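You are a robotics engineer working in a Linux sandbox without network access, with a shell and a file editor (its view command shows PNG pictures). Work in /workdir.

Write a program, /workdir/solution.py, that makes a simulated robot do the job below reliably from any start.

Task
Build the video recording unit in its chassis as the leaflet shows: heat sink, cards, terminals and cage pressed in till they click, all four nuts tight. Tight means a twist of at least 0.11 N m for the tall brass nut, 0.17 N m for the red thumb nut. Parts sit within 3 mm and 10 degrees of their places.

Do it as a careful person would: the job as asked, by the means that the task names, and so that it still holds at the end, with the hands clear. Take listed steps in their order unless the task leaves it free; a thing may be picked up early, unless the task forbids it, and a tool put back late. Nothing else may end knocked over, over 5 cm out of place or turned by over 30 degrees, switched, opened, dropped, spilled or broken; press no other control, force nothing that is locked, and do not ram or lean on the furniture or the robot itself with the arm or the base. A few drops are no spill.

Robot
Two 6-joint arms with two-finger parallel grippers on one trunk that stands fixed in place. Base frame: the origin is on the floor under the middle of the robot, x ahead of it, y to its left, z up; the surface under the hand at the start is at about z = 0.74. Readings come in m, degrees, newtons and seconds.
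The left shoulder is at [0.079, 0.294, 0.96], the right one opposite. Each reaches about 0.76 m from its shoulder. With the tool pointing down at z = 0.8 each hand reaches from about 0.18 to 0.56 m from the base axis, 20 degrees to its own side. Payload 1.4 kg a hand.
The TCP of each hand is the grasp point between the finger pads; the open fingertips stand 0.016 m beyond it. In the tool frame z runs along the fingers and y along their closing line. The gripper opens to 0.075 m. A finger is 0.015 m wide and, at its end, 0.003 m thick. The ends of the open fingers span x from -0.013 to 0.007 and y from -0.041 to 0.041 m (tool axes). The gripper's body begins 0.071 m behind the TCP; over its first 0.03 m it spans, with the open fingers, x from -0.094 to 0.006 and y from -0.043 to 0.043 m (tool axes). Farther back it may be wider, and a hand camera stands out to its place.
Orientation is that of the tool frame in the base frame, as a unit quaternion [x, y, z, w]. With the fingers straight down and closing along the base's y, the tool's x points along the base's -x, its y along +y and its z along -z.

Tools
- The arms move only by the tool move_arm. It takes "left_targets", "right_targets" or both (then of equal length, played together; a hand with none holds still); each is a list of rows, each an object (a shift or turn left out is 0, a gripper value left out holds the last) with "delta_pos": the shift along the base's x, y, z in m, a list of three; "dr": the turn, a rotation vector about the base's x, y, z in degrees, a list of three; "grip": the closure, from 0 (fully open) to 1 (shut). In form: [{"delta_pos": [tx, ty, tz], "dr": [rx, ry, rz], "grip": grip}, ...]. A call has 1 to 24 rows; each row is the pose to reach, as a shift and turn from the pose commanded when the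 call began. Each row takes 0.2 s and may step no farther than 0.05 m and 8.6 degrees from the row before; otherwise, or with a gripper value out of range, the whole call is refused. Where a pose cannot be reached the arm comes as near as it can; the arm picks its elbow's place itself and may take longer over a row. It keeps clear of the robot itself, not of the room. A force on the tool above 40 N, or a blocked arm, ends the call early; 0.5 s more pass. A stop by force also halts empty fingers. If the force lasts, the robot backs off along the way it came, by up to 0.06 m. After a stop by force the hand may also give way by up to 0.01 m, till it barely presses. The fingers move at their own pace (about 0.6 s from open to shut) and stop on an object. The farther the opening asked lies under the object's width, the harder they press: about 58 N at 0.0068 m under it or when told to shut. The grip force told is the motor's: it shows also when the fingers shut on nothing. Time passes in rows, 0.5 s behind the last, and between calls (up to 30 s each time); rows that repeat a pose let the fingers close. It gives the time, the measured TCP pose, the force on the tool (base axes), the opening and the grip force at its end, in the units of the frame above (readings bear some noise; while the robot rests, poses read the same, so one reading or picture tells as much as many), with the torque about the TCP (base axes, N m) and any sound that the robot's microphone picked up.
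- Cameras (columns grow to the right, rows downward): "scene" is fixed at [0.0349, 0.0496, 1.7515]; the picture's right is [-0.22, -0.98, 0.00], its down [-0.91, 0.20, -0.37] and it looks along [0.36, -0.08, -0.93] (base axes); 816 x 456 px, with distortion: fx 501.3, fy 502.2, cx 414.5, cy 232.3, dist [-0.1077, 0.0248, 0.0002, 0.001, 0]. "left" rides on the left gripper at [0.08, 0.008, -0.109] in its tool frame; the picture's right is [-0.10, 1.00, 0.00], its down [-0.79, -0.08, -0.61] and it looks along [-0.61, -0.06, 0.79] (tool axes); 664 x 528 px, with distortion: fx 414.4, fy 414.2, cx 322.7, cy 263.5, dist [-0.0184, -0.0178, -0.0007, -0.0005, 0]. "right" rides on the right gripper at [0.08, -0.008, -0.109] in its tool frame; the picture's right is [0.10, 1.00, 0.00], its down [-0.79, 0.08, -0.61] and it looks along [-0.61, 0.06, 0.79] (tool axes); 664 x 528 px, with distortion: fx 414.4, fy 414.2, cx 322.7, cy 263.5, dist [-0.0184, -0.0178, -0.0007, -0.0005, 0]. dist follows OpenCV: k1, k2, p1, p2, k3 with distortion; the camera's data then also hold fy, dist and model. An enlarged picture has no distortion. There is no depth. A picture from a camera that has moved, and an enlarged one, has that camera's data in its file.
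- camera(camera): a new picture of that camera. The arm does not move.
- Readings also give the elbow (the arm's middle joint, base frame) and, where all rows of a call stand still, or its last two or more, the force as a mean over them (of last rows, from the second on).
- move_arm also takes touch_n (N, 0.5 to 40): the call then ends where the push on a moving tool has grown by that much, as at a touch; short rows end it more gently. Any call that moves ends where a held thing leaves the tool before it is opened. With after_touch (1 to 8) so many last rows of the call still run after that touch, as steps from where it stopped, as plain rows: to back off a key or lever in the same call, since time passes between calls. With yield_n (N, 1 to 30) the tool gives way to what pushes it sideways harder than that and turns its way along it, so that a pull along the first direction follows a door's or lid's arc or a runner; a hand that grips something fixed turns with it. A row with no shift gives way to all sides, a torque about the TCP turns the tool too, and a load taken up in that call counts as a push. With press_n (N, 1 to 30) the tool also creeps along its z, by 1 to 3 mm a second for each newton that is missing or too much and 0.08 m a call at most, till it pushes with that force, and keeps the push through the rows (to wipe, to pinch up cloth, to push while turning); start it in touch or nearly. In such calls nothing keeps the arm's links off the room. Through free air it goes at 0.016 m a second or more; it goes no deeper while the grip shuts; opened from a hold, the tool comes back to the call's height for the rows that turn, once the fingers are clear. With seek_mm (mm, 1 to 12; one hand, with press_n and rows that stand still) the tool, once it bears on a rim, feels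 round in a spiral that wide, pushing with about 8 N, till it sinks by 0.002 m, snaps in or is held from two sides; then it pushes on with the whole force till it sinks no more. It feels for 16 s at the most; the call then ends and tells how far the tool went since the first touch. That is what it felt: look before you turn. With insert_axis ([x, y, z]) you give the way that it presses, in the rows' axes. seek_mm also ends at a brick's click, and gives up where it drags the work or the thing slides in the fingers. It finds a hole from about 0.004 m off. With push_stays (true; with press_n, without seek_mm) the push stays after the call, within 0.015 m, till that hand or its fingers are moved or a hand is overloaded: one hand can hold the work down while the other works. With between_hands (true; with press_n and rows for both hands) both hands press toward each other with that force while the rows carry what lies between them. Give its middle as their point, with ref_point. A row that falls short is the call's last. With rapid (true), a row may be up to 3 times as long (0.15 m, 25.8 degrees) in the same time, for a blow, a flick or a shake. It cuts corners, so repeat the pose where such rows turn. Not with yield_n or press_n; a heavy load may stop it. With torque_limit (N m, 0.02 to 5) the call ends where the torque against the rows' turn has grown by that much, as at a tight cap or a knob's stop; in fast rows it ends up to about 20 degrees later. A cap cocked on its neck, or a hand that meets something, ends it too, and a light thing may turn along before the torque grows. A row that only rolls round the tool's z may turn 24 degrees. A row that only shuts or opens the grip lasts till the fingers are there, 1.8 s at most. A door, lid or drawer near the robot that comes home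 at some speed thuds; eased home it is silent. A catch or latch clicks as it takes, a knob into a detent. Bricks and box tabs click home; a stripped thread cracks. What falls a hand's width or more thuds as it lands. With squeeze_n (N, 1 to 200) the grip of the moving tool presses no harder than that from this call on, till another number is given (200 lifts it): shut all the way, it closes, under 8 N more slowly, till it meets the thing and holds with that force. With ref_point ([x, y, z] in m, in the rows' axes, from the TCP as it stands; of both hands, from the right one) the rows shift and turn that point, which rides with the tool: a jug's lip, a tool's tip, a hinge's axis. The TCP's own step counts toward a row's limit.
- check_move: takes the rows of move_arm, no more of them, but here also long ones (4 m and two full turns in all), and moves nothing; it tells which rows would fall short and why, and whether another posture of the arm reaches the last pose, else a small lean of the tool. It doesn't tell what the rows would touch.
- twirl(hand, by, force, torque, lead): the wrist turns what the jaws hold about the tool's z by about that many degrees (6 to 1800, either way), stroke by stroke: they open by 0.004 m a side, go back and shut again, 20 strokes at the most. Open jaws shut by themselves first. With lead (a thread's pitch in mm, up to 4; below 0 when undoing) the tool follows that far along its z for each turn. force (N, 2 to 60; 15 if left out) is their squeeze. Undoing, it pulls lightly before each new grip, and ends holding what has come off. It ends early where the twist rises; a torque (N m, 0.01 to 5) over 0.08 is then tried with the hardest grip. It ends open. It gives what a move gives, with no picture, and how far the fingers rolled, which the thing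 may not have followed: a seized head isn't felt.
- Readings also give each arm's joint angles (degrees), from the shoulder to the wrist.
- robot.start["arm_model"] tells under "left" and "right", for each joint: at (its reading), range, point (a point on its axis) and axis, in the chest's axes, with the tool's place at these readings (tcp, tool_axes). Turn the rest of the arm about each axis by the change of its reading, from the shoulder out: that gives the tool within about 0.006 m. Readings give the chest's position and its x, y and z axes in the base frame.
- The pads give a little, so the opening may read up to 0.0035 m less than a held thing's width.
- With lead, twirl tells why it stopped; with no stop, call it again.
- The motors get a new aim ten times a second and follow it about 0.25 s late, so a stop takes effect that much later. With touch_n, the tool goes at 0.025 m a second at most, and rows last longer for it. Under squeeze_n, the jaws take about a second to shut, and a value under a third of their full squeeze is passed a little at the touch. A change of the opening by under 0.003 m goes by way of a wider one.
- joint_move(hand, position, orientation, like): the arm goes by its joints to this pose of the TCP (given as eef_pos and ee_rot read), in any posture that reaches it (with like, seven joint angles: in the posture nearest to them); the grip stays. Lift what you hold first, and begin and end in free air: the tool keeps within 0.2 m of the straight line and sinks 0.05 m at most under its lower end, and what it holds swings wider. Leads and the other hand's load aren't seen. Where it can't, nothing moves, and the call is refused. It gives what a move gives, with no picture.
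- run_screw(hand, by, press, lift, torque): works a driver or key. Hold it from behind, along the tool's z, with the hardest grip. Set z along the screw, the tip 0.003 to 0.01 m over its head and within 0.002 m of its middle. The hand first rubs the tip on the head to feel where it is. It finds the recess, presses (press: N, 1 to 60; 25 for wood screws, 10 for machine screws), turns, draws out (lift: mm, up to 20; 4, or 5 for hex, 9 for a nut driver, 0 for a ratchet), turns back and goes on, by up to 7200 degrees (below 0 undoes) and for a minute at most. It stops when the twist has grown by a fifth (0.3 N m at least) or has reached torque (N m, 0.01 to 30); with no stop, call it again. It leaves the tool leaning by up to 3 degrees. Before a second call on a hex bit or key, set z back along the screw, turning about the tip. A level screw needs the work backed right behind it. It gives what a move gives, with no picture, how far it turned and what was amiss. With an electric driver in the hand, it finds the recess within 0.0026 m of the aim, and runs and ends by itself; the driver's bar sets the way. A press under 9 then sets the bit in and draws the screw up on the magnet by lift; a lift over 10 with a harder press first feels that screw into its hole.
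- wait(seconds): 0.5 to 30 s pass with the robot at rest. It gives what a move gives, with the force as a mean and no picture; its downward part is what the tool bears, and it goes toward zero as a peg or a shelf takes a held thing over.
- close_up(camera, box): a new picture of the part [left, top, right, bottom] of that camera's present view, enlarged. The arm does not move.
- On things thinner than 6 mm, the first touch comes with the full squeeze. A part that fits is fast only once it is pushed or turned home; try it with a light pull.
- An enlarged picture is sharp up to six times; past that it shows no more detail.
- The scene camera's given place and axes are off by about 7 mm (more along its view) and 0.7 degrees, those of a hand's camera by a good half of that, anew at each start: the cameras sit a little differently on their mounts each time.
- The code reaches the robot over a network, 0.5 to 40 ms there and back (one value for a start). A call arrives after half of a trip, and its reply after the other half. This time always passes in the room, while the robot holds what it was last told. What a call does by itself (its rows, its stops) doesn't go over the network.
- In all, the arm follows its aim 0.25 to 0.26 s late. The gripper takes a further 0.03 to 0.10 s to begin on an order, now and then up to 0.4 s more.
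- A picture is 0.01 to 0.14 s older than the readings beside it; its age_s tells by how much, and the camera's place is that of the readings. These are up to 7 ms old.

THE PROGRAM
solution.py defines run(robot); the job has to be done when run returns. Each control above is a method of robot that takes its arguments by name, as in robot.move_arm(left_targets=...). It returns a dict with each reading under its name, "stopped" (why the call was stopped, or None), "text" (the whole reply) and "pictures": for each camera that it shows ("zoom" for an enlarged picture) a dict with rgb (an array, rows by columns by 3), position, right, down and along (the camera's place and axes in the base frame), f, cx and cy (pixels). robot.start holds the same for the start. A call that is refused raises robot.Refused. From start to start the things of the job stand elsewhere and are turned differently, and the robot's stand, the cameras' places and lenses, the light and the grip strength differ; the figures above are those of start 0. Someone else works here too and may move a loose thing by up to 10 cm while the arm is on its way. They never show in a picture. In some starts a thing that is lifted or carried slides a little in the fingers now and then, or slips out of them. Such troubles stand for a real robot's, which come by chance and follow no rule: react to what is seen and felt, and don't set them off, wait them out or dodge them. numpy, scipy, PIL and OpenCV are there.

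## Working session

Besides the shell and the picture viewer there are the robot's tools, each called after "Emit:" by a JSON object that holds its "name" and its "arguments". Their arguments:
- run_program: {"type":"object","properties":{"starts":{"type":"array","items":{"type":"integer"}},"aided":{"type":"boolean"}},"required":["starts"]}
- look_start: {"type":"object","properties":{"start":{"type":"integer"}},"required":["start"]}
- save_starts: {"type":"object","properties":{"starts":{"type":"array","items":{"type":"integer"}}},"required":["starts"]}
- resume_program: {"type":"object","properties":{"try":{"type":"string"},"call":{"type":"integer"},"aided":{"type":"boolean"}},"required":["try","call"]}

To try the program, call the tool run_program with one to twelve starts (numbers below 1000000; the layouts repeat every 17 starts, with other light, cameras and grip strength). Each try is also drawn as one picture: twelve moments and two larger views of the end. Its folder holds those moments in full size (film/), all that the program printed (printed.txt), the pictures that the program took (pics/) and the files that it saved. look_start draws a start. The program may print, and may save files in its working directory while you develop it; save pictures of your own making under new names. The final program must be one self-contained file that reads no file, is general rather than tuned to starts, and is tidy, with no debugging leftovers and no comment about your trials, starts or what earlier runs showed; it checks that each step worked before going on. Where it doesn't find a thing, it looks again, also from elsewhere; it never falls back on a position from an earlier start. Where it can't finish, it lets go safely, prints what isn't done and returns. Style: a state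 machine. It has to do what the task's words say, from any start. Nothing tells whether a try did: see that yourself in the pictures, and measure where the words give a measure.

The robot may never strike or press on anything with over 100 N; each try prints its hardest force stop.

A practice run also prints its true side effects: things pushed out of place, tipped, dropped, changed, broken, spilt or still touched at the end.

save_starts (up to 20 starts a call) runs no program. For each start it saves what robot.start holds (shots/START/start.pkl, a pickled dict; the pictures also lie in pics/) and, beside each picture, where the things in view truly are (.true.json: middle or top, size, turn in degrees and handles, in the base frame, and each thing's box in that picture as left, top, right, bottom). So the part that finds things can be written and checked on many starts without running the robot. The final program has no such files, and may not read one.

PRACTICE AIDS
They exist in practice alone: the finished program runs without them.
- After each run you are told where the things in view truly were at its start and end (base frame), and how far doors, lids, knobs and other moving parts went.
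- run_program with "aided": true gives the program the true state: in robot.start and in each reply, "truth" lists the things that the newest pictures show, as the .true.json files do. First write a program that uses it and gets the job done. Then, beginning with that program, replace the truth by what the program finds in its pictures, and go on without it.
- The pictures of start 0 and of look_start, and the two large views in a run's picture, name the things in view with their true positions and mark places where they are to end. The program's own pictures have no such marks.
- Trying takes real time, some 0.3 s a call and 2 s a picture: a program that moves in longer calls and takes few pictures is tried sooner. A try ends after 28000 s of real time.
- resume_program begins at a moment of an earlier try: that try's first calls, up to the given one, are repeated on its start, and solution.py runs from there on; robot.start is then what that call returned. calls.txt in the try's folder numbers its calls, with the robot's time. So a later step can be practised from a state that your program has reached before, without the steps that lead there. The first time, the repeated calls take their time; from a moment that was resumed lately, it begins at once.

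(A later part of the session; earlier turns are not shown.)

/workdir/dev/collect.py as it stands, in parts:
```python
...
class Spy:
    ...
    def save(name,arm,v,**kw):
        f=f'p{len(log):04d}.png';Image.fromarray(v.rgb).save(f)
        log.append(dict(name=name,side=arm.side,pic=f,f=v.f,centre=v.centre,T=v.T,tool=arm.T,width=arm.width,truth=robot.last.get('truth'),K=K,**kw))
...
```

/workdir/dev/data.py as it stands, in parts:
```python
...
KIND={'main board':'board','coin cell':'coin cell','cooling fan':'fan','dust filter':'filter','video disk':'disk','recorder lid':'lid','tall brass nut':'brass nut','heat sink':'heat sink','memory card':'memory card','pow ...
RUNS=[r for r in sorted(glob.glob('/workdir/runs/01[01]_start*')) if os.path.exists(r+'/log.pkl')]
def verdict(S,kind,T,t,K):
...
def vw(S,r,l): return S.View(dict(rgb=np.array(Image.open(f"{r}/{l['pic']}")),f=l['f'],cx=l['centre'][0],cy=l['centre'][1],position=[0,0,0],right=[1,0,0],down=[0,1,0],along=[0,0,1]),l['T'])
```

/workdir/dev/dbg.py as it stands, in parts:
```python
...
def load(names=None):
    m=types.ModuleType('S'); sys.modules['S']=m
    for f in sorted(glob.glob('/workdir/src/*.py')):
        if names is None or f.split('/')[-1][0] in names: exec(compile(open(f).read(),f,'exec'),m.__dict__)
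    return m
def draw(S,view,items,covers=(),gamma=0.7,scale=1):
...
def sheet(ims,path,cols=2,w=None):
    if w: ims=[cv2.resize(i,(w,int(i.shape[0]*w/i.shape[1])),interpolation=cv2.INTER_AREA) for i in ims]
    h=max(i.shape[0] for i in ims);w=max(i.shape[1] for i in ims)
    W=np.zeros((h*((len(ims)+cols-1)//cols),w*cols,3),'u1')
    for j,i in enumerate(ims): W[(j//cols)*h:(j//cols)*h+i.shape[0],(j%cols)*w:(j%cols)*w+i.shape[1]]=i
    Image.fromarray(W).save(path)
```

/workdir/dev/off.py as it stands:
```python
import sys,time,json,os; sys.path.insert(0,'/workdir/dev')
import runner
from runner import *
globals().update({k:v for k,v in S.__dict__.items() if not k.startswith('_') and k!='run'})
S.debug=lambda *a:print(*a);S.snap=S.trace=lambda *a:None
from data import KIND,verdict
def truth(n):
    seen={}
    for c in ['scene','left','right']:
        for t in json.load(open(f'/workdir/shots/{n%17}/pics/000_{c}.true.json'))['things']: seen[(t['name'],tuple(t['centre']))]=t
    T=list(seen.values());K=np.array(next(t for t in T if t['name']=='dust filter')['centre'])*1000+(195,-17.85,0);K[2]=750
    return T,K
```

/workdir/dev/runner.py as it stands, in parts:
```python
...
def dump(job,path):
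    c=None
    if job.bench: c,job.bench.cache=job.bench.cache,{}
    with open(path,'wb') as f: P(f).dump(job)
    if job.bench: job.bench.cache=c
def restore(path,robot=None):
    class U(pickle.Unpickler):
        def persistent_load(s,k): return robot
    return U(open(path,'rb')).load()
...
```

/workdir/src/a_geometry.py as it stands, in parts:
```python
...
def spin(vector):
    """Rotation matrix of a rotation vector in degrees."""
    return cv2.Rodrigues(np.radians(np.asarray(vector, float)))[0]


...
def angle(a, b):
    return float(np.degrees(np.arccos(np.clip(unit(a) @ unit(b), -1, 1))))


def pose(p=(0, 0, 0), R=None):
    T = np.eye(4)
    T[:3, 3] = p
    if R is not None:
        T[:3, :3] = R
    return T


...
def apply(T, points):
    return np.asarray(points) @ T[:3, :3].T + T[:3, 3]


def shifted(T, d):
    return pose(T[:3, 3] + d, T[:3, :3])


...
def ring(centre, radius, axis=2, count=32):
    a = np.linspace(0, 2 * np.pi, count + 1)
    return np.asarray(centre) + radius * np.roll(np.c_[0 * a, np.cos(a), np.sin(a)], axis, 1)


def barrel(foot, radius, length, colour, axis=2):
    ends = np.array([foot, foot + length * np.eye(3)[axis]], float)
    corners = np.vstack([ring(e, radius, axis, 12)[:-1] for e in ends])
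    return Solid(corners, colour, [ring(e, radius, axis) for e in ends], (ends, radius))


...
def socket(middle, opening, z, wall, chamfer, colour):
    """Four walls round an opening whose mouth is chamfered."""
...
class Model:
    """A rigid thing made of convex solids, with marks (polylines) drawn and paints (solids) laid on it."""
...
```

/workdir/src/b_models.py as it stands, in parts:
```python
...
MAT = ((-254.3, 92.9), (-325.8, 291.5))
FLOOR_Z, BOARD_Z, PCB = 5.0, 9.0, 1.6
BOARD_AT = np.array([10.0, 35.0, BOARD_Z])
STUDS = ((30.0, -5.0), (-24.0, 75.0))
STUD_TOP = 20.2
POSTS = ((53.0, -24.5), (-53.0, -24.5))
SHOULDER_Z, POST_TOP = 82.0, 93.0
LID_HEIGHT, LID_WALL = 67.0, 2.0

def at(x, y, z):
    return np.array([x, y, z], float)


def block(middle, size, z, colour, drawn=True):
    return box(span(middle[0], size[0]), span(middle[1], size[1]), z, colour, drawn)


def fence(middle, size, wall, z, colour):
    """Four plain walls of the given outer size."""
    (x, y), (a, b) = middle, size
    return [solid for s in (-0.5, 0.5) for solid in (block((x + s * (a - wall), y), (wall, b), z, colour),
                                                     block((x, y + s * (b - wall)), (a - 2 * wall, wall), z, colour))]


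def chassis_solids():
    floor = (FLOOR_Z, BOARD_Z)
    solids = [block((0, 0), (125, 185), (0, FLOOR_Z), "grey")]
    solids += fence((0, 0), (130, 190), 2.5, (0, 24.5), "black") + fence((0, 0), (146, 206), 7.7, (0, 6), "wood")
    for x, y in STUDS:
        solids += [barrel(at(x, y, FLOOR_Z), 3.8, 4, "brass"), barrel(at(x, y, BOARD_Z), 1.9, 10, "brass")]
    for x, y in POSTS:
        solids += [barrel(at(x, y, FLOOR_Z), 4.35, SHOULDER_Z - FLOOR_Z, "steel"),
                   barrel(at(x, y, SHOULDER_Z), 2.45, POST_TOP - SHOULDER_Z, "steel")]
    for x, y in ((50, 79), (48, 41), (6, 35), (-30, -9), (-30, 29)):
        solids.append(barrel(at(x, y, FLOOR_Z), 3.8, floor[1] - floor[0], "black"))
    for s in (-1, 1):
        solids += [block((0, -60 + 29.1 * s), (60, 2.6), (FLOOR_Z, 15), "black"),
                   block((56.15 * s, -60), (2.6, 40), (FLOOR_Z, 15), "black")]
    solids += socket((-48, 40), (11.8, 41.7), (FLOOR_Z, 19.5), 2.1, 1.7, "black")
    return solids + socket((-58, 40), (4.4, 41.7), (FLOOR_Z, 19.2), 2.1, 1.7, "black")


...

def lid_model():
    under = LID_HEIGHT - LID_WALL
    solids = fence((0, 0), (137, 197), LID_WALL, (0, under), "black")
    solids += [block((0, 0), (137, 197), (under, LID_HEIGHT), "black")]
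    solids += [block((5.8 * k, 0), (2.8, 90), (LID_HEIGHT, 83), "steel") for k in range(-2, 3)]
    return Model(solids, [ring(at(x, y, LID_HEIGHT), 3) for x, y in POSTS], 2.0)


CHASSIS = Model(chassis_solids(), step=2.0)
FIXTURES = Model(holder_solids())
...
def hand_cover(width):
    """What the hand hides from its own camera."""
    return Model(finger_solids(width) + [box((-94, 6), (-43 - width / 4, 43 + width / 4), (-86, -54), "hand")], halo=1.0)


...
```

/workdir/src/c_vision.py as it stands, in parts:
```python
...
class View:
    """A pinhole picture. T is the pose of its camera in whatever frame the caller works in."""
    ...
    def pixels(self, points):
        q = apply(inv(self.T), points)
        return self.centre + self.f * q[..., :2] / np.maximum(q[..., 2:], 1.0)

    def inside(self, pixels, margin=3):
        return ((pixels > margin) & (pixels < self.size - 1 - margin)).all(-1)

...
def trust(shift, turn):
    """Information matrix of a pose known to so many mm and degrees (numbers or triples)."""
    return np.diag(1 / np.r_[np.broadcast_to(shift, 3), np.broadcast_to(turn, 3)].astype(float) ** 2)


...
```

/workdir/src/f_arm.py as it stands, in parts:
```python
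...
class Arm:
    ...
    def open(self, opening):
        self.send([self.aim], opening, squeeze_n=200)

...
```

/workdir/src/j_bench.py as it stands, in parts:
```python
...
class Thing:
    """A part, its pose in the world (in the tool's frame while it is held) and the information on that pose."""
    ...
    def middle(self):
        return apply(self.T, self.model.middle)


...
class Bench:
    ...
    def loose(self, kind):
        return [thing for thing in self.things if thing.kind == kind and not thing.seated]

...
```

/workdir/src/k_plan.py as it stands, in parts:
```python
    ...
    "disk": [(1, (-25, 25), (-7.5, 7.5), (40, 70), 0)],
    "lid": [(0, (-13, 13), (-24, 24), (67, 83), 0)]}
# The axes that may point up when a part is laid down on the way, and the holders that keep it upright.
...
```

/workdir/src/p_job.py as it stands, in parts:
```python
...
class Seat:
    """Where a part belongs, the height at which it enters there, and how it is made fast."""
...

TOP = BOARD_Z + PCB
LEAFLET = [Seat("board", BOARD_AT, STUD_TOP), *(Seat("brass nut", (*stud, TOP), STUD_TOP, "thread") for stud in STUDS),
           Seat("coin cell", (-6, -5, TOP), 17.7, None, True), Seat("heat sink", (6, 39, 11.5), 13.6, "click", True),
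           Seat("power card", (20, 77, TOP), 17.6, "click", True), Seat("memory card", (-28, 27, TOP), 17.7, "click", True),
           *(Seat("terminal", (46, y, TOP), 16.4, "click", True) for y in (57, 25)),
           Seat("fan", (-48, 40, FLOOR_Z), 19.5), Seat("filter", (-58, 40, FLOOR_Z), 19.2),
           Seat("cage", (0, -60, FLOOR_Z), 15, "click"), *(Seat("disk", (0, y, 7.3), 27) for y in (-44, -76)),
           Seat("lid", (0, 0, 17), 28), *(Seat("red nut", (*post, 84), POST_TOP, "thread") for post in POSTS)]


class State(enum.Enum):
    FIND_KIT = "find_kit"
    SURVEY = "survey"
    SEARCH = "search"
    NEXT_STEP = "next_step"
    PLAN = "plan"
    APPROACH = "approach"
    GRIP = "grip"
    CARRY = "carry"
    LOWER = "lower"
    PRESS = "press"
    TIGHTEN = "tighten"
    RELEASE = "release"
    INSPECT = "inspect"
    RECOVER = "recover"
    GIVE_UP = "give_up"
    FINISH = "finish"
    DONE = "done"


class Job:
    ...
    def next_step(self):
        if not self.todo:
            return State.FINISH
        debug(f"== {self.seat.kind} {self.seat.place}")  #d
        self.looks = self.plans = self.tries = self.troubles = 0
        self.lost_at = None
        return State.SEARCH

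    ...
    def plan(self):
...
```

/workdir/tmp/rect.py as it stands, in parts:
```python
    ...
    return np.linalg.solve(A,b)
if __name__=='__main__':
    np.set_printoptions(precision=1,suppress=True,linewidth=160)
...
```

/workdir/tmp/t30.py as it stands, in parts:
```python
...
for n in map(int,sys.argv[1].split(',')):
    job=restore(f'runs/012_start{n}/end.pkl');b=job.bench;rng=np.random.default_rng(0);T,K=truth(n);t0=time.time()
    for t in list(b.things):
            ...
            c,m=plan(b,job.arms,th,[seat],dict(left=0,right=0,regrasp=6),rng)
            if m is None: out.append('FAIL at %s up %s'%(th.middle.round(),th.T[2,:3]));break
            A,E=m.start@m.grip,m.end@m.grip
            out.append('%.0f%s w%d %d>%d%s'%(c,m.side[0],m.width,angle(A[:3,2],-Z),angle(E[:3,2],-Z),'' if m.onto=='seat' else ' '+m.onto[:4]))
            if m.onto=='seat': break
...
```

View /workdir/tmp/a.png

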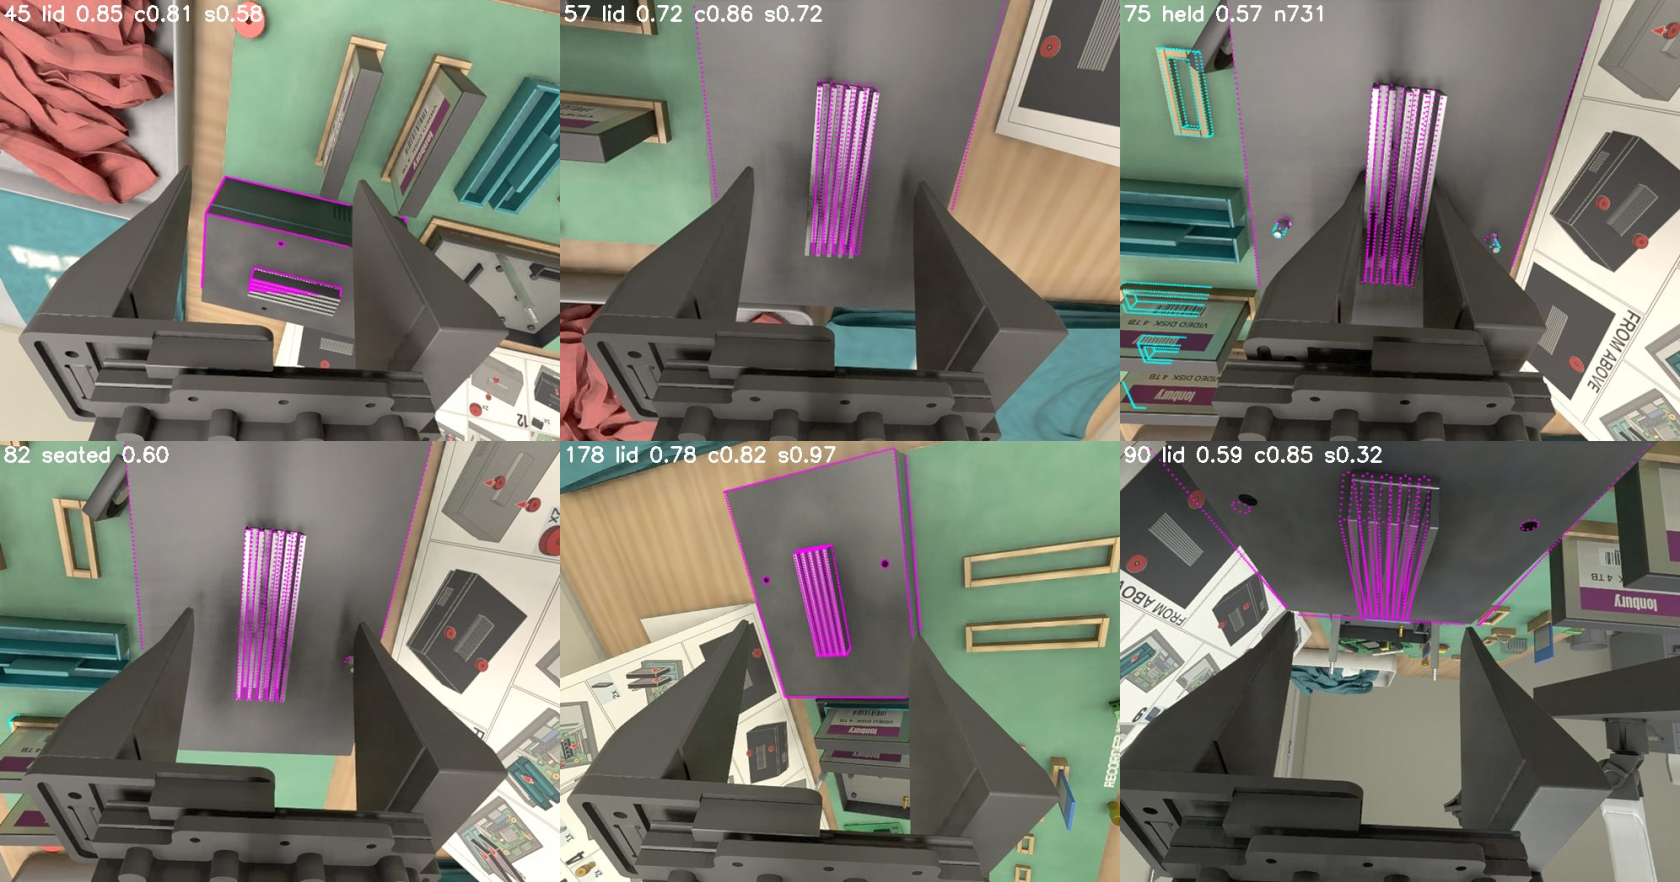

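```bash
cd /workdir; cat > dev/kept.py <<'E'
from dbg import *
def kept(S,f):
    v=pickle.load(open(f,'rb'));w=S.View(dict(rgb=cv2.imdecode(v['rgb'],1),f=v['f'],cx=v['centre'][0],cy=v['centre'][1],position=[0,0,0],right=[1,0,0],down=[0,1,0],along=[0,0,1]),v['T'])
    return w,v
E
python - <<'E'
import sys;sys.path.insert(0,'dev')
from kept import *
S=load();ims=[]
for f,b in (('15/snaps/0057_018',(270,80,410,320)),('15/snaps/0075_021',(160,80,470,350)),('11/snaps/0090_024',(230,20,420,260))):
    w,v=kept(S,f'runs/019_start{f}.pkl');im=draw(S,w,[])[b[1]:b[3],b[0]:b[2]]
    ims.append(cv2.resize(im,None,fx=600/im.shape[0],fy=600/im.shape[0],interpolation=cv2.INTER_CUBIC))
Image.fromarray(np.hstack([i[:600] for i in ims])).save('tmp/a.png')
E
```

```text
(no output)
```

View /workdir/tmp/a.png

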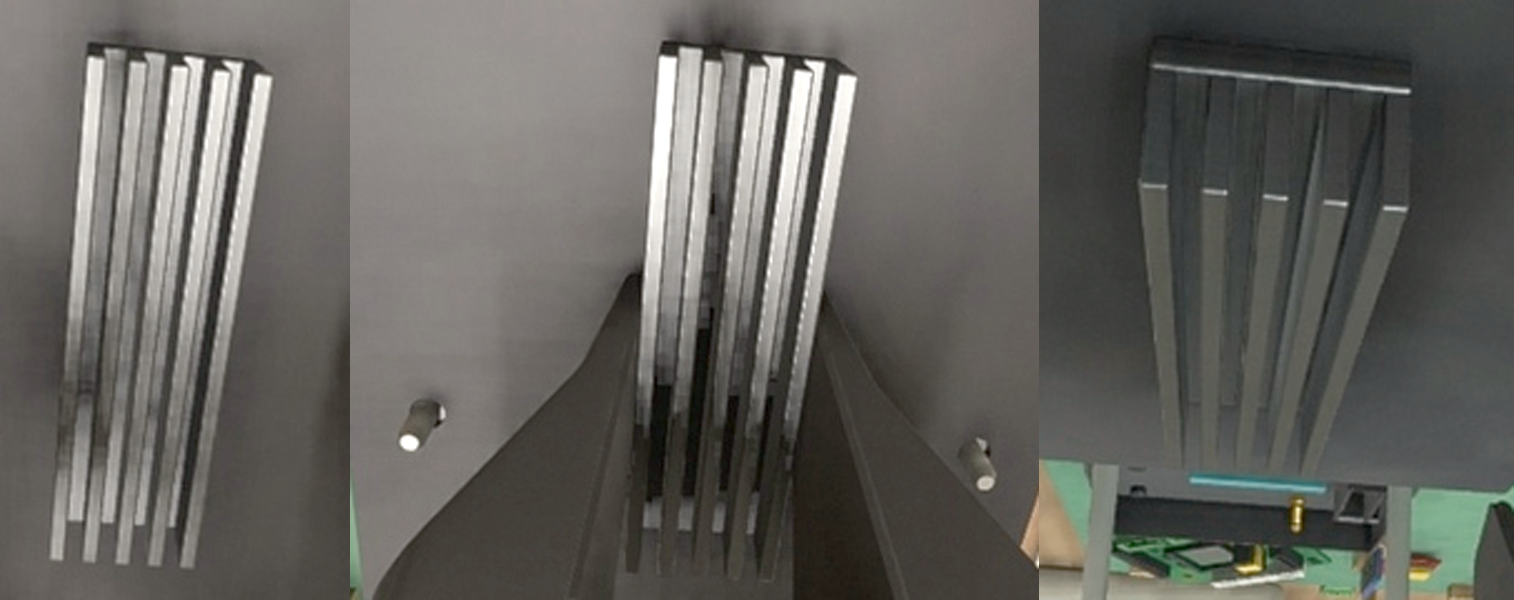

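```bash
cd /workdir; python - <<'E'
import json
seen={}
for t in json.load(open('shots/0/pics/000_scene.true.json'))['things']: print({k:v for k,v in t.items() if k!='box'})
E
cat > tmp/v1.py <<'E'
import sys;sys.path.insert(0,'dev')
from kept import *
S=load();globals().update({k:v for k,v in S.__dict__.items() if not k.startswith('_')})
V=[]
for f in ('15/snaps/0045_015','15/snaps/0057_018','12/snaps/0178_043','12/snaps/0181_044','12/snaps/0186_046','12/snaps/0151_037','11/snaps/0090_024','4/snaps/0050_017','6/snaps/0030_014','12/snaps/0029_012'):
    w,v=kept(S,f'runs/019_start{f}.pkl');side='right'
    # tool pose from the camera pose (nominal mount)
    R=spin(-5.7*Z)@spin(-37.6*Y)@spin(90*Z);tool=w.T@inv(pose((80,-8,-109),R))
    V.append([w,v['items'][0],[(Model(hand_cover(75).solids,halo=7),tool)]])
P=dict(a=137,b=197,h=67,fin=2.6,w=28,l=90,top=83,base=3,hx=53,hy=-24.5,r=3.3)
def model(p):
    s=[block((0,0),(p['a'],p['b']),(0,p['h']),'black'),block((0,0),(p['w'],p['l']),(p['h'],p['h']+p['base']),'steel')]
    s+=[block(((p['w']-p['fin'])/4*k,0),(p['fin'],p['l']),(p['h']+p['base'],p['top']),'steel') for k in range(-2,3)]
    return Model(s,[ring(at(x*p['hx'],p['hy'],p['h']),p['r']) for x in(-1,1) for _ in range(4)],2.0)
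def score(p,blurs=(0.5,0.3),keep=False):
    m=model(p);r=[]
    for v in V:
        T=v[1].copy();A=T.copy();A[2,3]=0 if abs(T[2,3])<4 else T[2,3]
        f=fit(m,[v[0]],T,trust((5,5,0.7),(0.5,0.5,3)),blurs,v[2],anchor=A,most=2000);r.append(f.score)
        if keep: v[1]=f.T
    return np.array(r)
for v in V:
    m=model(P);v[1]=max((fit(m,[v[0]],shifted(v[1],d*v[1][:3,0]),trust((5,5,0.7),(0.5,0.5,3)),(2.5,1.5,1,0.5,0.3),v[2]) for d in(-4,-2,0,2,4)),key=lambda f:f.score).T
print(score(P,keep=True))
for rnd,st in enumerate((0.6,0.3)):
    for k in P:
        d=np.array([-2,-1,0,1,2])*st*(0.4 if k in('fin','r') else 1);s=[score({**P,k:P[k]+x}).mean() for x in d];P[k]+=d[np.argmax(s)];score(P,keep=True)
    print({k:round(float(x),2) for k,x in P.items()},score(P))
pickle.dump(P,open('tmp/lidp.pkl','wb'))
sheet([draw(S,v[0],[(model(P),v[1])],v[2]) for v in V[1:7:5]+V[3:4]],'tmp/a.png',3,600)
E
time OMP_NUM_THREADS=1 python tmp/v1.py
```

```text
{'name': 'main board', 'centre': [0.379, 0.344, 0.747], 'size': [0.108, 0.094, 0.015], 'yaw': -88.0, 'tilt': 0, 'foot_top_z': [0.74, 0.755]}
{'name': 'coin cell', 'centre': [0.389, 0.065, 0.76], 'size': [0.003, 0.02, 0.02], 'yaw': -90.0, 'tilt': 3, 'foot_top_z': [0.749, 0.77]}
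{'name': 'cooling fan', 'centre': [0.278, -0.129, 0.745], 'size': [0.04, 0.01, 0.04], 'yaw': 84.0, 'tilt': 90, 'foot_top_z': [0.74, 0.75]}
{'name': 'dust filter', 'centre': [0.365, 0.005, 0.778], 'size': [0.04, 0.003, 0.056], 'yaw': -90.0, 'tilt': 0, 'foot_top_z': [0.75, 0.806]}
{'name': 'video disk', 'centre': [0.4, -0.17, 0.785], 'size': [0.015, 0.1, 0.07], 'yaw': -90.0, 'tilt': 0, 'foot_top_z': [0.75, 0.82]}
{'name': 'video disk', 'centre': [0.4, -0.235, 0.785], 'size': [0.015, 0.1, 0.07], 'yaw': -90.0, 'tilt': 0, 'foot_top_z': [0.75, 0.82]}
{'name': 'recorder lid', 'centre': [0.548, -0.239, 0.791], 'size': [0.197, 0.137, 0.083], 'yaw': 81.0, 'tilt': 0, 'foot_top_z': [0.75, 0.833]}
{'name': 'tall brass nut', 'centre': [0.654, 0.196, 0.761], 'size': [0.016, 0.016, 0.022], 'yaw': 33.0, 'tilt': 0, 'foot_top_z': [0.75, 0.772]}
{'name': 'tall brass nut', 'centre': [0.369, -0.037, 0.761], 'size': [0.016, 0.016, 0.022], 'yaw': -177.0, 'tilt': 0, 'foot_top_z': [0.75, 0.772]}
{'name': 'heat sink', 'centre': [0.606, 0.131, 0.759], 'size': [0.032, 0.032, 0.019], 'yaw': -176.0, 'tilt': 0, 'foot_top_z': [0.75, 0.769]}
{'name': 'memory card', 'centre': [0.485, 0.155, 0.764], 'size': [0.054, 0.004, 0.028], 'yaw': -90.0, 'tilt': 0, 'foot_top_z': [0.75, 0.778]}
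{'name': 'power card', 'centre': [0.284, 0.157, 0.756], 'size': [0.01, 0.042, 0.032], 'yaw': 30.0, 'tilt': 1, 'foot_top_z': [0.74, 0.772]}
{'name': 'alarm terminal', 'centre': [0.355, 0.181, 0.759], 'size': [0.024, 0.01, 0.019], 'yaw': 29.0, 'tilt': 0, 'foot_top_z': [0.75, 0.769]}
{'name': 'alarm terminal', 'centre': [0.272, -0.076, 0.749], 'size': [0.024, 0.01, 0.019], 'yaw': -96.0, 'tilt': 0, 'foot_top_z': [0.74, 0.759]}
{'name': 'disk cage', 'centre': [0.4, -0.085, 0.77], 'size': [0.054, 0.108, 0.04], 'yaw': -90.0, 'tilt': 0, 'foot_top_z': [0.75, 0.79]}
{'name': 'red thumb nut', 'centre': [0.314, -0.327, 0.757], 'size': [0.024, 0.024, 0.014], 'yaw': 113.0, 'tilt': 0, 'foot_top_z': [0.75, 0.764]}
[0.89 0.8  0.79 0.68 0.66 0.68 0.67 0.71 0.68 0.67]
{'a': 137.0, 'b': 197.0, 'h': 65.8, 'fin': 2.84, 'w': 28.0, 'l': 89.4, 'top': 83.0, 'base': 4.2, 'hx': 53.0, 'hy': -24.5, 'r': 3.06} [0.93 0.77 0.86 0.68 0.64 0.77 0.71 0.82 0.72 0.72]
{'a': 136.4, 'b': 196.7, 'h': 65.8, 'fin': 2.84, 'w': 28.0, 'l': 89.1, 'top': 83.0, 'base': 4.2, 'hx': 52.7, 'hy': -24.5, 'r': 3.06} [0.93 0.76 0.86 0.75 0.64 0.77 0.71 0.81 0.72 0.72]
real	0m35.973s
user	0m35.163s
sys	0m0.271s
```

```bash
cd /workdir; cat > tmp/v2.py <<'E'
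import sys;sys.path.insert(0,'dev')
from data import *
from kept import kept
S=load();globals().update({k:v for k,v in S.__dict__.items() if not k.startswith('_')})
V=[]
for r in RUNS:
    L=pickle.load(open(r+'/log.pkl','rb'))
    for l in L:
        if 'pic' in l and abs(l['f']-414)<5:
            v=vw(S,r,l);px=v.pixels(np.array([(53,-24,95),(-53,-24,95),(60,90,0),(-60,-90,0),(-60,90,0),(60,-90,0)],float));d=np.linalg.norm(v.T[:3,3]-(0,0,30))
            if v.inside(px).all() and d<330 and (px[:,1]<330).all(): V.append((d,r,l))
print(len(V),list(V[0][2].keys()));V=sorted(V,key=lambda x:x[0])[:16];print([round(v[0]) for v in V])
W=[]
for d,r,l in V:
    v=vw(S,r,l);sg=1 if l.get('side','left')=='left' else -1
    R=spin(5.7*sg*Z)@spin(-37.6*Y)@spin(90*Z);tool=v.T@inv(pose((80,8*sg,-109),R));W.append([v,HERE,[(Model(hand_cover(75).solids,halo=7),tool)]])
P=dict(floor=6,rim=25,tray=6,sh=84,top=99,pr=4.35,px=53,py=-24.5,guide=15.5,fan=20,fil=20,stud=21,ox=130,oy=190)
def model(p):
    F=p['floor']
    s=[block((0,0),(125,185),(0,F),'grey')]+fence((0,0),(p['ox'],p['oy']),2.5,(0,p['rim']),'black')+fence((0,0),(146,206),7.7,(0,p['tray']),'wood')
    for x,y in STUDS: s+=[barrel(at(x,y,F),3.8,4,'brass'),barrel(at(x,y,F+4),1.9,p['stud']-F-4,'brass')]
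    for x in (-p['px'],p['px']): s+=[barrel(at(x,p['py'],F),p['pr'],p['sh']-F,'steel'),barrel(at(x,p['py'],p['sh']),2.3,p['top']-p['sh'],'steel')]
    for k in(-1,1): s+=[block((0,-60+29.1*k),(60,2.6),(F,p['guide']),'black'),block((56.15*k,-60),(2.6,40),(F,p['guide']),'black')]
    s+=socket((-48,40),(11.8,41.7),(F,p['fan']),2.1,1.7,'black')+socket((-58,40),(4.4,41.7),(F,p['fil']),2.1,1.7,'black')
    return Model(s+FIXTURES.solids+[box(*MAT,(TABLE_Z,0),'mat')],step=2.0)
def score(p,keep=False):
    m=model(p);r=[]
    for v in W:
        f=fit(m,[v[0]],v[1],trust(5,1),(1,0.5,0.35) if keep else (0.35,),v[2],most=4000);r.append(f.score)
        if keep: v[1]=f.T
    return np.array(r)
print(score(P,True));W=[w for w,s in zip(W,score(P)) if s>0.5][:9]
for k in ('floor','rim','tray','sh','top','px','py','guide','fan','fil','stud'):
    d=np.array([-3,-2,-1,0,1,2])*(1 if k in('sh','top') else .5);s=np.array([score({**P,k:P[k]+x}).mean() for x in d]);print(k,P[k]+d,((s-s.max())*1e4).round());P[k]+=d[np.argmax(s)]
print(P)
v=W[0];px=v[0].pixels(apply(v[1],np.array([(53,-24.5,88),(-53,-24.5,88)])));ims=[]
for v in W[:4]:
    im=draw(S,v[0],[(model(P),v[1])],v[2],scale=5)
    for u in (v[0].pixels(apply(v[1],np.array([(53,-24.5,88),(-53,-24.5,88)])))*5).astype(int): ims.append(im[max(u[1]-130,0):u[1]+130,max(u[0]-130,0):u[0]+130])
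sheet(ims,'tmp/a.png',4)
E
time OMP_NUM_THREADS=1 python tmp/v2.py
```

```text
6 ['name', 'side', 'pic', 'f', 'centre', 'T', 'tool', 'width', 'truth', 'K', 'score']
[317, 317, 319, 324, 327, 329]
[0.6  0.52 0.66 0.53 0.62 0.57]
floor [4.5 5.  5.5 6.  6.5 7. ] [-196.  -89.  -16.    0.  -41. -125.]
rim [23.5 24.  24.5 25.  25.5 26. ] [-45.  -4.   0.  -6. -18. -63.]
tray [4.5 5.  5.5 6.  6.5 7. ] [-56. -37. -17.   0. -25. -67.]
sh [81 82 83 84 85 86] [ -7.   0.  -5. -12. -12. -14.]
top [ 96  97  98  99 100 101] [ 0. -2. -3. -4. -7. -9.]
px [51.5 52.  52.5 53.  53.5 54. ] [-174. -105.  -30.    0.  -42. -116.]
py [-26.  -25.5 -25.  -24.5 -24.  -23.5] [-118.  -82.  -29.    0.  -17.  -67.]
guide [14.  14.5 15.  15.5 16.  16.5] [-34. -10.   0. -10. -39. -78.]
fan [18.5 19.  19.5 20.  20.5 21. ] [-48. -24.  -4.   0.  -6. -38.]
fil [18.5 19.  19.5 20.  20.5 21. ] [-13.  -4.   0. -10. -25. -44.]
stud [19.5 20.  20.5 21.  21.5 22. ] [-7. -3. -1.  0. -3. -6.]
{'floor': np.float64(6.0), 'rim': np.float64(24.5), 'tray': np.float64(6.0), 'sh': np.int64(82), 'top': np.int64(96), 'pr': 4.35, 'px': np.float64(53.0), 'py': np.float64(-24.5), 'guide': np.float64(15.0), 'fan': np.float64(20.0), 'fil': np.float64(19.5), 'stud': np.float64(21.0), 'ox': 130, 'oy': 190}
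real	1m0.899s
user	0m56.478s
sys	0m1.616s
```

View /workdir/tmp/a.png

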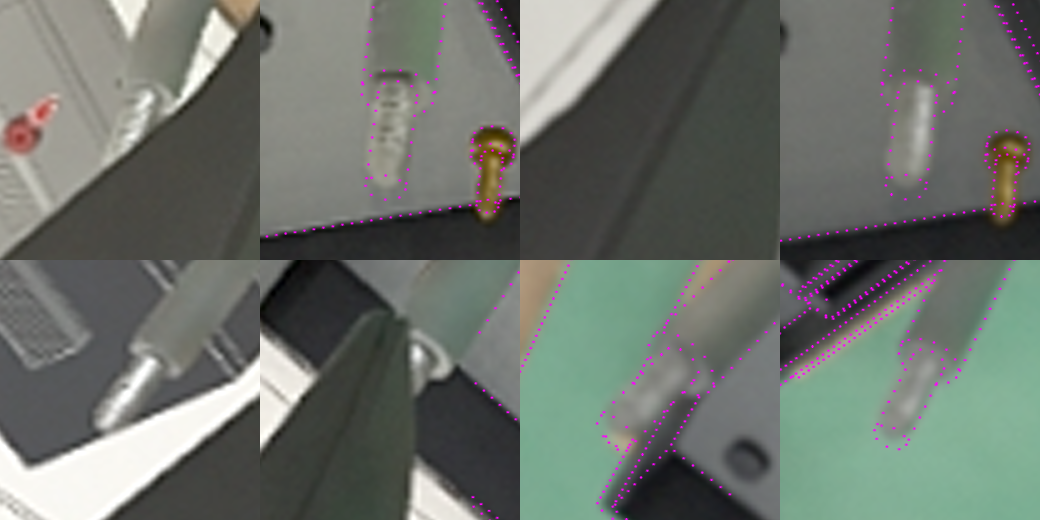

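```bash
cd /workdir; python - <<'E'
s=open('src/b_models.py').read()
s=s.replace("FLOOR_Z, BOARD_Z, PCB = 5.0, 9.0, 1.6","FLOOR_Z, BOARD_Z, PCB = 6.0, 10.0, 1.6").replace("STUD_TOP = 20.2","STUD_TOP = 21.0")
s=s.replace("SHOULDER_Z, POST_TOP = 82.0, 93.0","SHOULDER_Z, POST_TOP = 82.0, 95.0").replace("LID_HEIGHT, LID_WALL = 67.0, 2.0","LID_Z, LID_HEIGHT = 20.0, 66.0")
s=s.replace("barrel(at(x, y, BOARD_Z), 1.9, 10, \"brass\")","barrel(at(x, y, BOARD_Z), 1.9, STUD_TOP - BOARD_Z - 1, \"brass\")")
s=s.replace("barrel(at(x, y, SHOULDER_Z), 2.45, POST_TOP - SHOULDER_Z, \"steel\")","barrel(at(x, y, SHOULDER_Z), 2.4, POST_TOP - SHOULDER_Z - 1, \"steel\")")
s=s.replace("(FLOOR_Z, 19.5), 2.1","(FLOOR_Z, 20), 2.1").replace("(FLOOR_Z, 19.2), 2.1","(FLOOR_Z, 19.7), 2.1")
a=s.index("def lid_model");b=s.index("CHASSIS = ")
s=s[:a]+'''def lid_model():
    under, plate = SHOULDER_Z - LID_Z, LID_HEIGHT + 4
    solids = fence((0, 0), (137, 197), 2, (0, under), "black")
    solids += [block((0, 0), (137, 197), (under, LID_HEIGHT), "black"), block((0, 0), (28, 89.6), (LID_HEIGHT, plate), "steel")]
    solids += [block((6.3 * k, 0), (2.8, 89.6), (plate, 83), "steel") for k in range(-2, 3)]
    return Model(solids, [ring(at(x, y, LID_HEIGHT), 3.1) for x, y in POSTS], 2.0)


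'''+s[b:]
open('src/b_models.py','w').write(s)
s=open('src/k_plan.py').read()
s=s.replace('"lid": [(0, (-13, 13), (-24, 24), (67, 83), 0)]','"lid": [(0, (-14, 14), (-24, 24), (66, 83), 0)]')
open('src/k_plan.py','w').write(s)
s=open('src/p_job.py').read()
a=s.index("TOP = BOARD_Z");b=s.index("class State")
s=s[:a]+'''TOP = BOARD_Z + PCB
LEAFLET = [Seat("board", BOARD_AT, STUD_TOP), *(Seat("brass nut", (*stud, TOP), STUD_TOP, "thread") for stud in STUDS),
           Seat("coin cell", (-6, -5, TOP), 18.7), Seat("heat sink", (6, 39, 12.6), 14.6, "click"),
           Seat("power card", (20, 77, TOP), 18.6, "click"), Seat("memory card", (-28, 27, TOP), 18.7, "click"),
           *(Seat("terminal", (46, y, TOP), 17.4, "click") for y in (57, 25)),
           Seat("fan", (-48, 40, FLOOR_Z), 20), Seat("filter", (-58, 40, FLOOR_Z), 19.7),
           Seat("cage", (0, -60, FLOOR_Z), 15, "click"), *(Seat("disk", (0, y, 8.7), 28) for y in (-44, -76)),
           Seat("lid", (0, 0, LID_Z), LID_Z + POST_TOP - SHOULDER_Z),
           *(Seat("red nut", (*post, LID_Z + LID_HEIGHT), POST_TOP, "thread") for post in POSTS)]


'''+s[b:]
open('src/p_job.py','w').write(s)
E
cat > dev/pt.py <<'E'
"""Offline planner test: pt.py 0,1,2 [kinds] [v]"""
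import sys; sys.path.insert(0,'/workdir/dev')
from off import *
def bench_of(n):
    f=f'runs/012_start{n}/end.pkl'
    if not os.path.exists(f): f=sorted(glob.glob(f'runs/019_start{n}/states/*next_step.pkl'))[0]
    job=restore(f);b=job.bench;T,K=truth(n)
    for t in list(b.things):
        if t.kind!='red nut' and t.kind not in KEPT_IN.values() and min([verdict(S,t.kind,t.T,x,K)[0] for x in T if KIND.get(x['name'])==t.kind],default=0)>25: b.things.remove(t)
    if n==3: b.things.append(Thing('red nut',pose((-281,-148,-10)),None))
    if n==13: b.things.append(Thing('red nut',pose((-272,-200,-10)),None))
    return job,b,K
def upto(n,k):
    job,b,K=bench_of(n)
    for seat in LEAFLET[:k]:
        if b.loose(seat.kind): th=b.loose(seat.kind)[0];th.T=pose(seat.place);th.seated=True
    return job,b
PR=dict(left=0,right=0,regrasp=6,direct=0)
if __name__=='__main__':
    only=sys.argv[2].split(',') if len(sys.argv)>2 and sys.argv[2] else None;V=len(sys.argv)>3
    S.debug=lambda *a:out.append(' '.join(map(str,a)).replace('np.float64','').replace('  ','')) if V else None
    for n in map(int,sys.argv[1].split(',')):
        job,b,K=bench_of(n);rng=np.random.default_rng(0);t0=time.time();line=[]
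        for i,seat in enumerate(LEAFLET):
            kind=seat.kind
            if not b.loose(kind): line.append(kind[:4]+'?');continue
            th=b.loose(kind)[0];out=[];worst=0
            for k in range(6 if not only or str(i) in only else 0):
                c,m=plan(b,job.arms,th,[pose(seat.place)],PR,rng);worst=max(worst,c)
                if m is None: out.append('FAIL at %s up %s'%(th.middle.round(),th.T[2,:3]));break
                A,E=m.start@m.grip,m.end@m.grip
                out.append('%.0f%s w%d %d>%d%s'%(c,m.side[0],m.width,angle(A[:3,2],-Z),angle(E[:3,2],-Z),'' if m.onto=='seat' else ' '+m.onto[:4]))
                if m.onto=='seat': break
                th.T=m.rest
            th.T=pose(seat.place);th.seated=True
            if out and (worst>float(os.environ.get('OVER',9)) or only): line.append(f'{i}'+kind[:4]+'['+'; '.join(out)+']')
        print('==',n,(K-(560,-13,750)).round()[:2],*line,'%.0fs'%(time.time()-t0),flush=True)
E
cat > dev/pt.sh <<'E'
export OMP_NUM_THREADS=1
python dev/pt.py 0,2,4,6,8,10,12,14,16 "$@" > tmp/p0.txt 2>&1 & python dev/pt.py 1,3,5,7,9,11,13,15 "$@" > tmp/p1.txt 2>&1; wait; cat tmp/p0.txt tmp/p1.txt | sed 's/  */ /g' | sort -k2 -n
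E
time bash dev/pt.sh
```

```text
== 0 [0. 0.] 7term[FAIL at [-205. 191. 9.] up [ 0. -0. 1.]] 8term[9l w10 0>0 grou; 3l w24 32>32] 9fan[FAIL at [-283. -116. -4.] up [ 1. -0.06 0.07]] 14lid[13r w28 9>9 grou; 7r w28 48>48] 44s
== 1 [50. 50.] 3coin[FAIL at [-170. 78. 10.] up [0. 0. 1.]] 5powe[25l w42 9>8 grou; 15l w42 41>48 powe; 2l w10 27>27] 7term[FAIL at [-271. 292. 2.] up [-0. 1. -0.]] 14lid[FAIL at [ 0. -219. 41.] up [-0. 0. 1.]] 23s
== 2 [ 50. -100.] 0boar[16l w18 47>48 grou; 5r w12 27>27] 2bras[FAIL at [128. 221. 1.] up [-0. 0. 1.]] 4heat[10l w32 33>48] 5powe[FAIL at [-212. 319. -5.] up [0.25 0.97 0.04]] 6memo[FAIL at [-75. 168. 14.] up [0. 0. 1.]] 7term[FAIL at [-168. 34. 9.] up [-0. -0. 1.]] term? 14lid[FAIL at [ 8. -222. 41.] up [ 0. -0. 1.]] 29s
== 3 [-100. 100.] 2bras[37l w16 0>0 grou; 32l w16 51>35 grou; 13l w16 5>6 grou; 6l w16 32>57] 5powe[18l w42 12>14 grou; 6l w42 32>57] 16red [FAIL at [-281. -148. -3.] up [0. 0. 1.]] 28s
== 4 [ 0. -100.] 0boar[13l w12 6>14 grou; 7r w8 27>27] 7term[FAIL at [-236. 132. 9.] up [0. 0. 1.]] term? 16red [11r w24 0>50] 41s
== 5 [ 0. -50.] 5powe[15l w42 8>8 grou; 6l w42 32>57] 7term[FAIL at [-151. 6. 9.] up [ 0.05 -0.01 1. ]] 29s
== 6 [-50. 0.] 5powe[FAIL at [-264. -36. -0.] up [-0.32 0.95 -0.01]] 8term[FAIL at [-276. 179. -5.] up [-1. -0. 0.01]] 16red [FAIL at [-190. -349. 4.] up [-0.17 -0.73 -0.66]] 27s
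== 7 [50. 50.] 3coin[FAIL at [-170. 78. 10.] up [0. 0. 1.]] 7term[FAIL at [-76. 312. -5.] up [ 1. -0. -0.]] 8term[15l w24 11>11 grou; 8l w24 32>57] 14lid[FAIL at [ 7. -224. 41.] up [-0.01 0. 1. ]] 21s
== 8 [ 0. -50.] 7term[FAIL at [-40. 145. 9.] up [-0. 0. 1.]] 32s
== 9 [0. 0.] 7term[FAIL at [-245. 52. 9.] up [-0. -0. 1.]] 8term[10l w10 0>0 grou; 4l w24 36>36] 14lid[9r w28 48>48] 16red [12r w24 0>0 grou; 4l w24 44>45] 35s
== 10 [-50. 50.] 5powe[15l w42 8>8 grou; 6l w42 32>57] 8term[FAIL at [-80. 320. -5.] up [ 1. -0. -0.]] 15red [10r w24 8>8 grou; 2l w24 26>26] 24s
== 11 [-50. 100.] 1bras[10l w16 50>50] 7term[FAIL at [-267. 76. -5.] up [ 1. -0. -0.]] 8term[FAIL at [-76. 316. -5.] up [ 1. -0. -0.]] 23s
== 12 [-50. 0.] 7term[26l w10 35>51 grou; 13r w10 50>39 grou; 3l w10 30>30] 9fan[10l w40 42>45 grou; 1l w40 0>0] 23s
== 13 [-100. 50.] 5powe[FAIL at [-270. 20. -2.] up [0.28 0.96 0.03]] 21s
== 14 [ 0. -50.] heat? 5powe[25l w42 31>29 grou; 9l w42 30>59] 7term[FAIL at [-126. 142. 9.] up [0. 0. 1.]] 15red [FAIL at [-269. -326. -2.] up [-0.42 -0.47 0.78]] 30s
== 15 [ 0. -100.] 0boar[14l w12 8>9 grou; 8r w8 32>32] heat? 7term[FAIL at [-271. 125. -1.] up [-0. -0. 1.]] 39s
== 16 [ 0. -50.] 5powe[17l w42 8>8 grou; 6l w42 32>57] 7term[FAIL at [-190. 139. 9.] up [0. 0. 1.]] 8term[15r w24 8>8 grou; 7r w24 36>53] fan? 14lid[FAIL at [ 6. -224. 47.] up [ 0.01 -0.01 1. ]] 16red [11r w24 0>0 grou; 4r w24 44>45] 35s
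real	4m47.308s
user	7m58.496s
sys	0m9.878s
```

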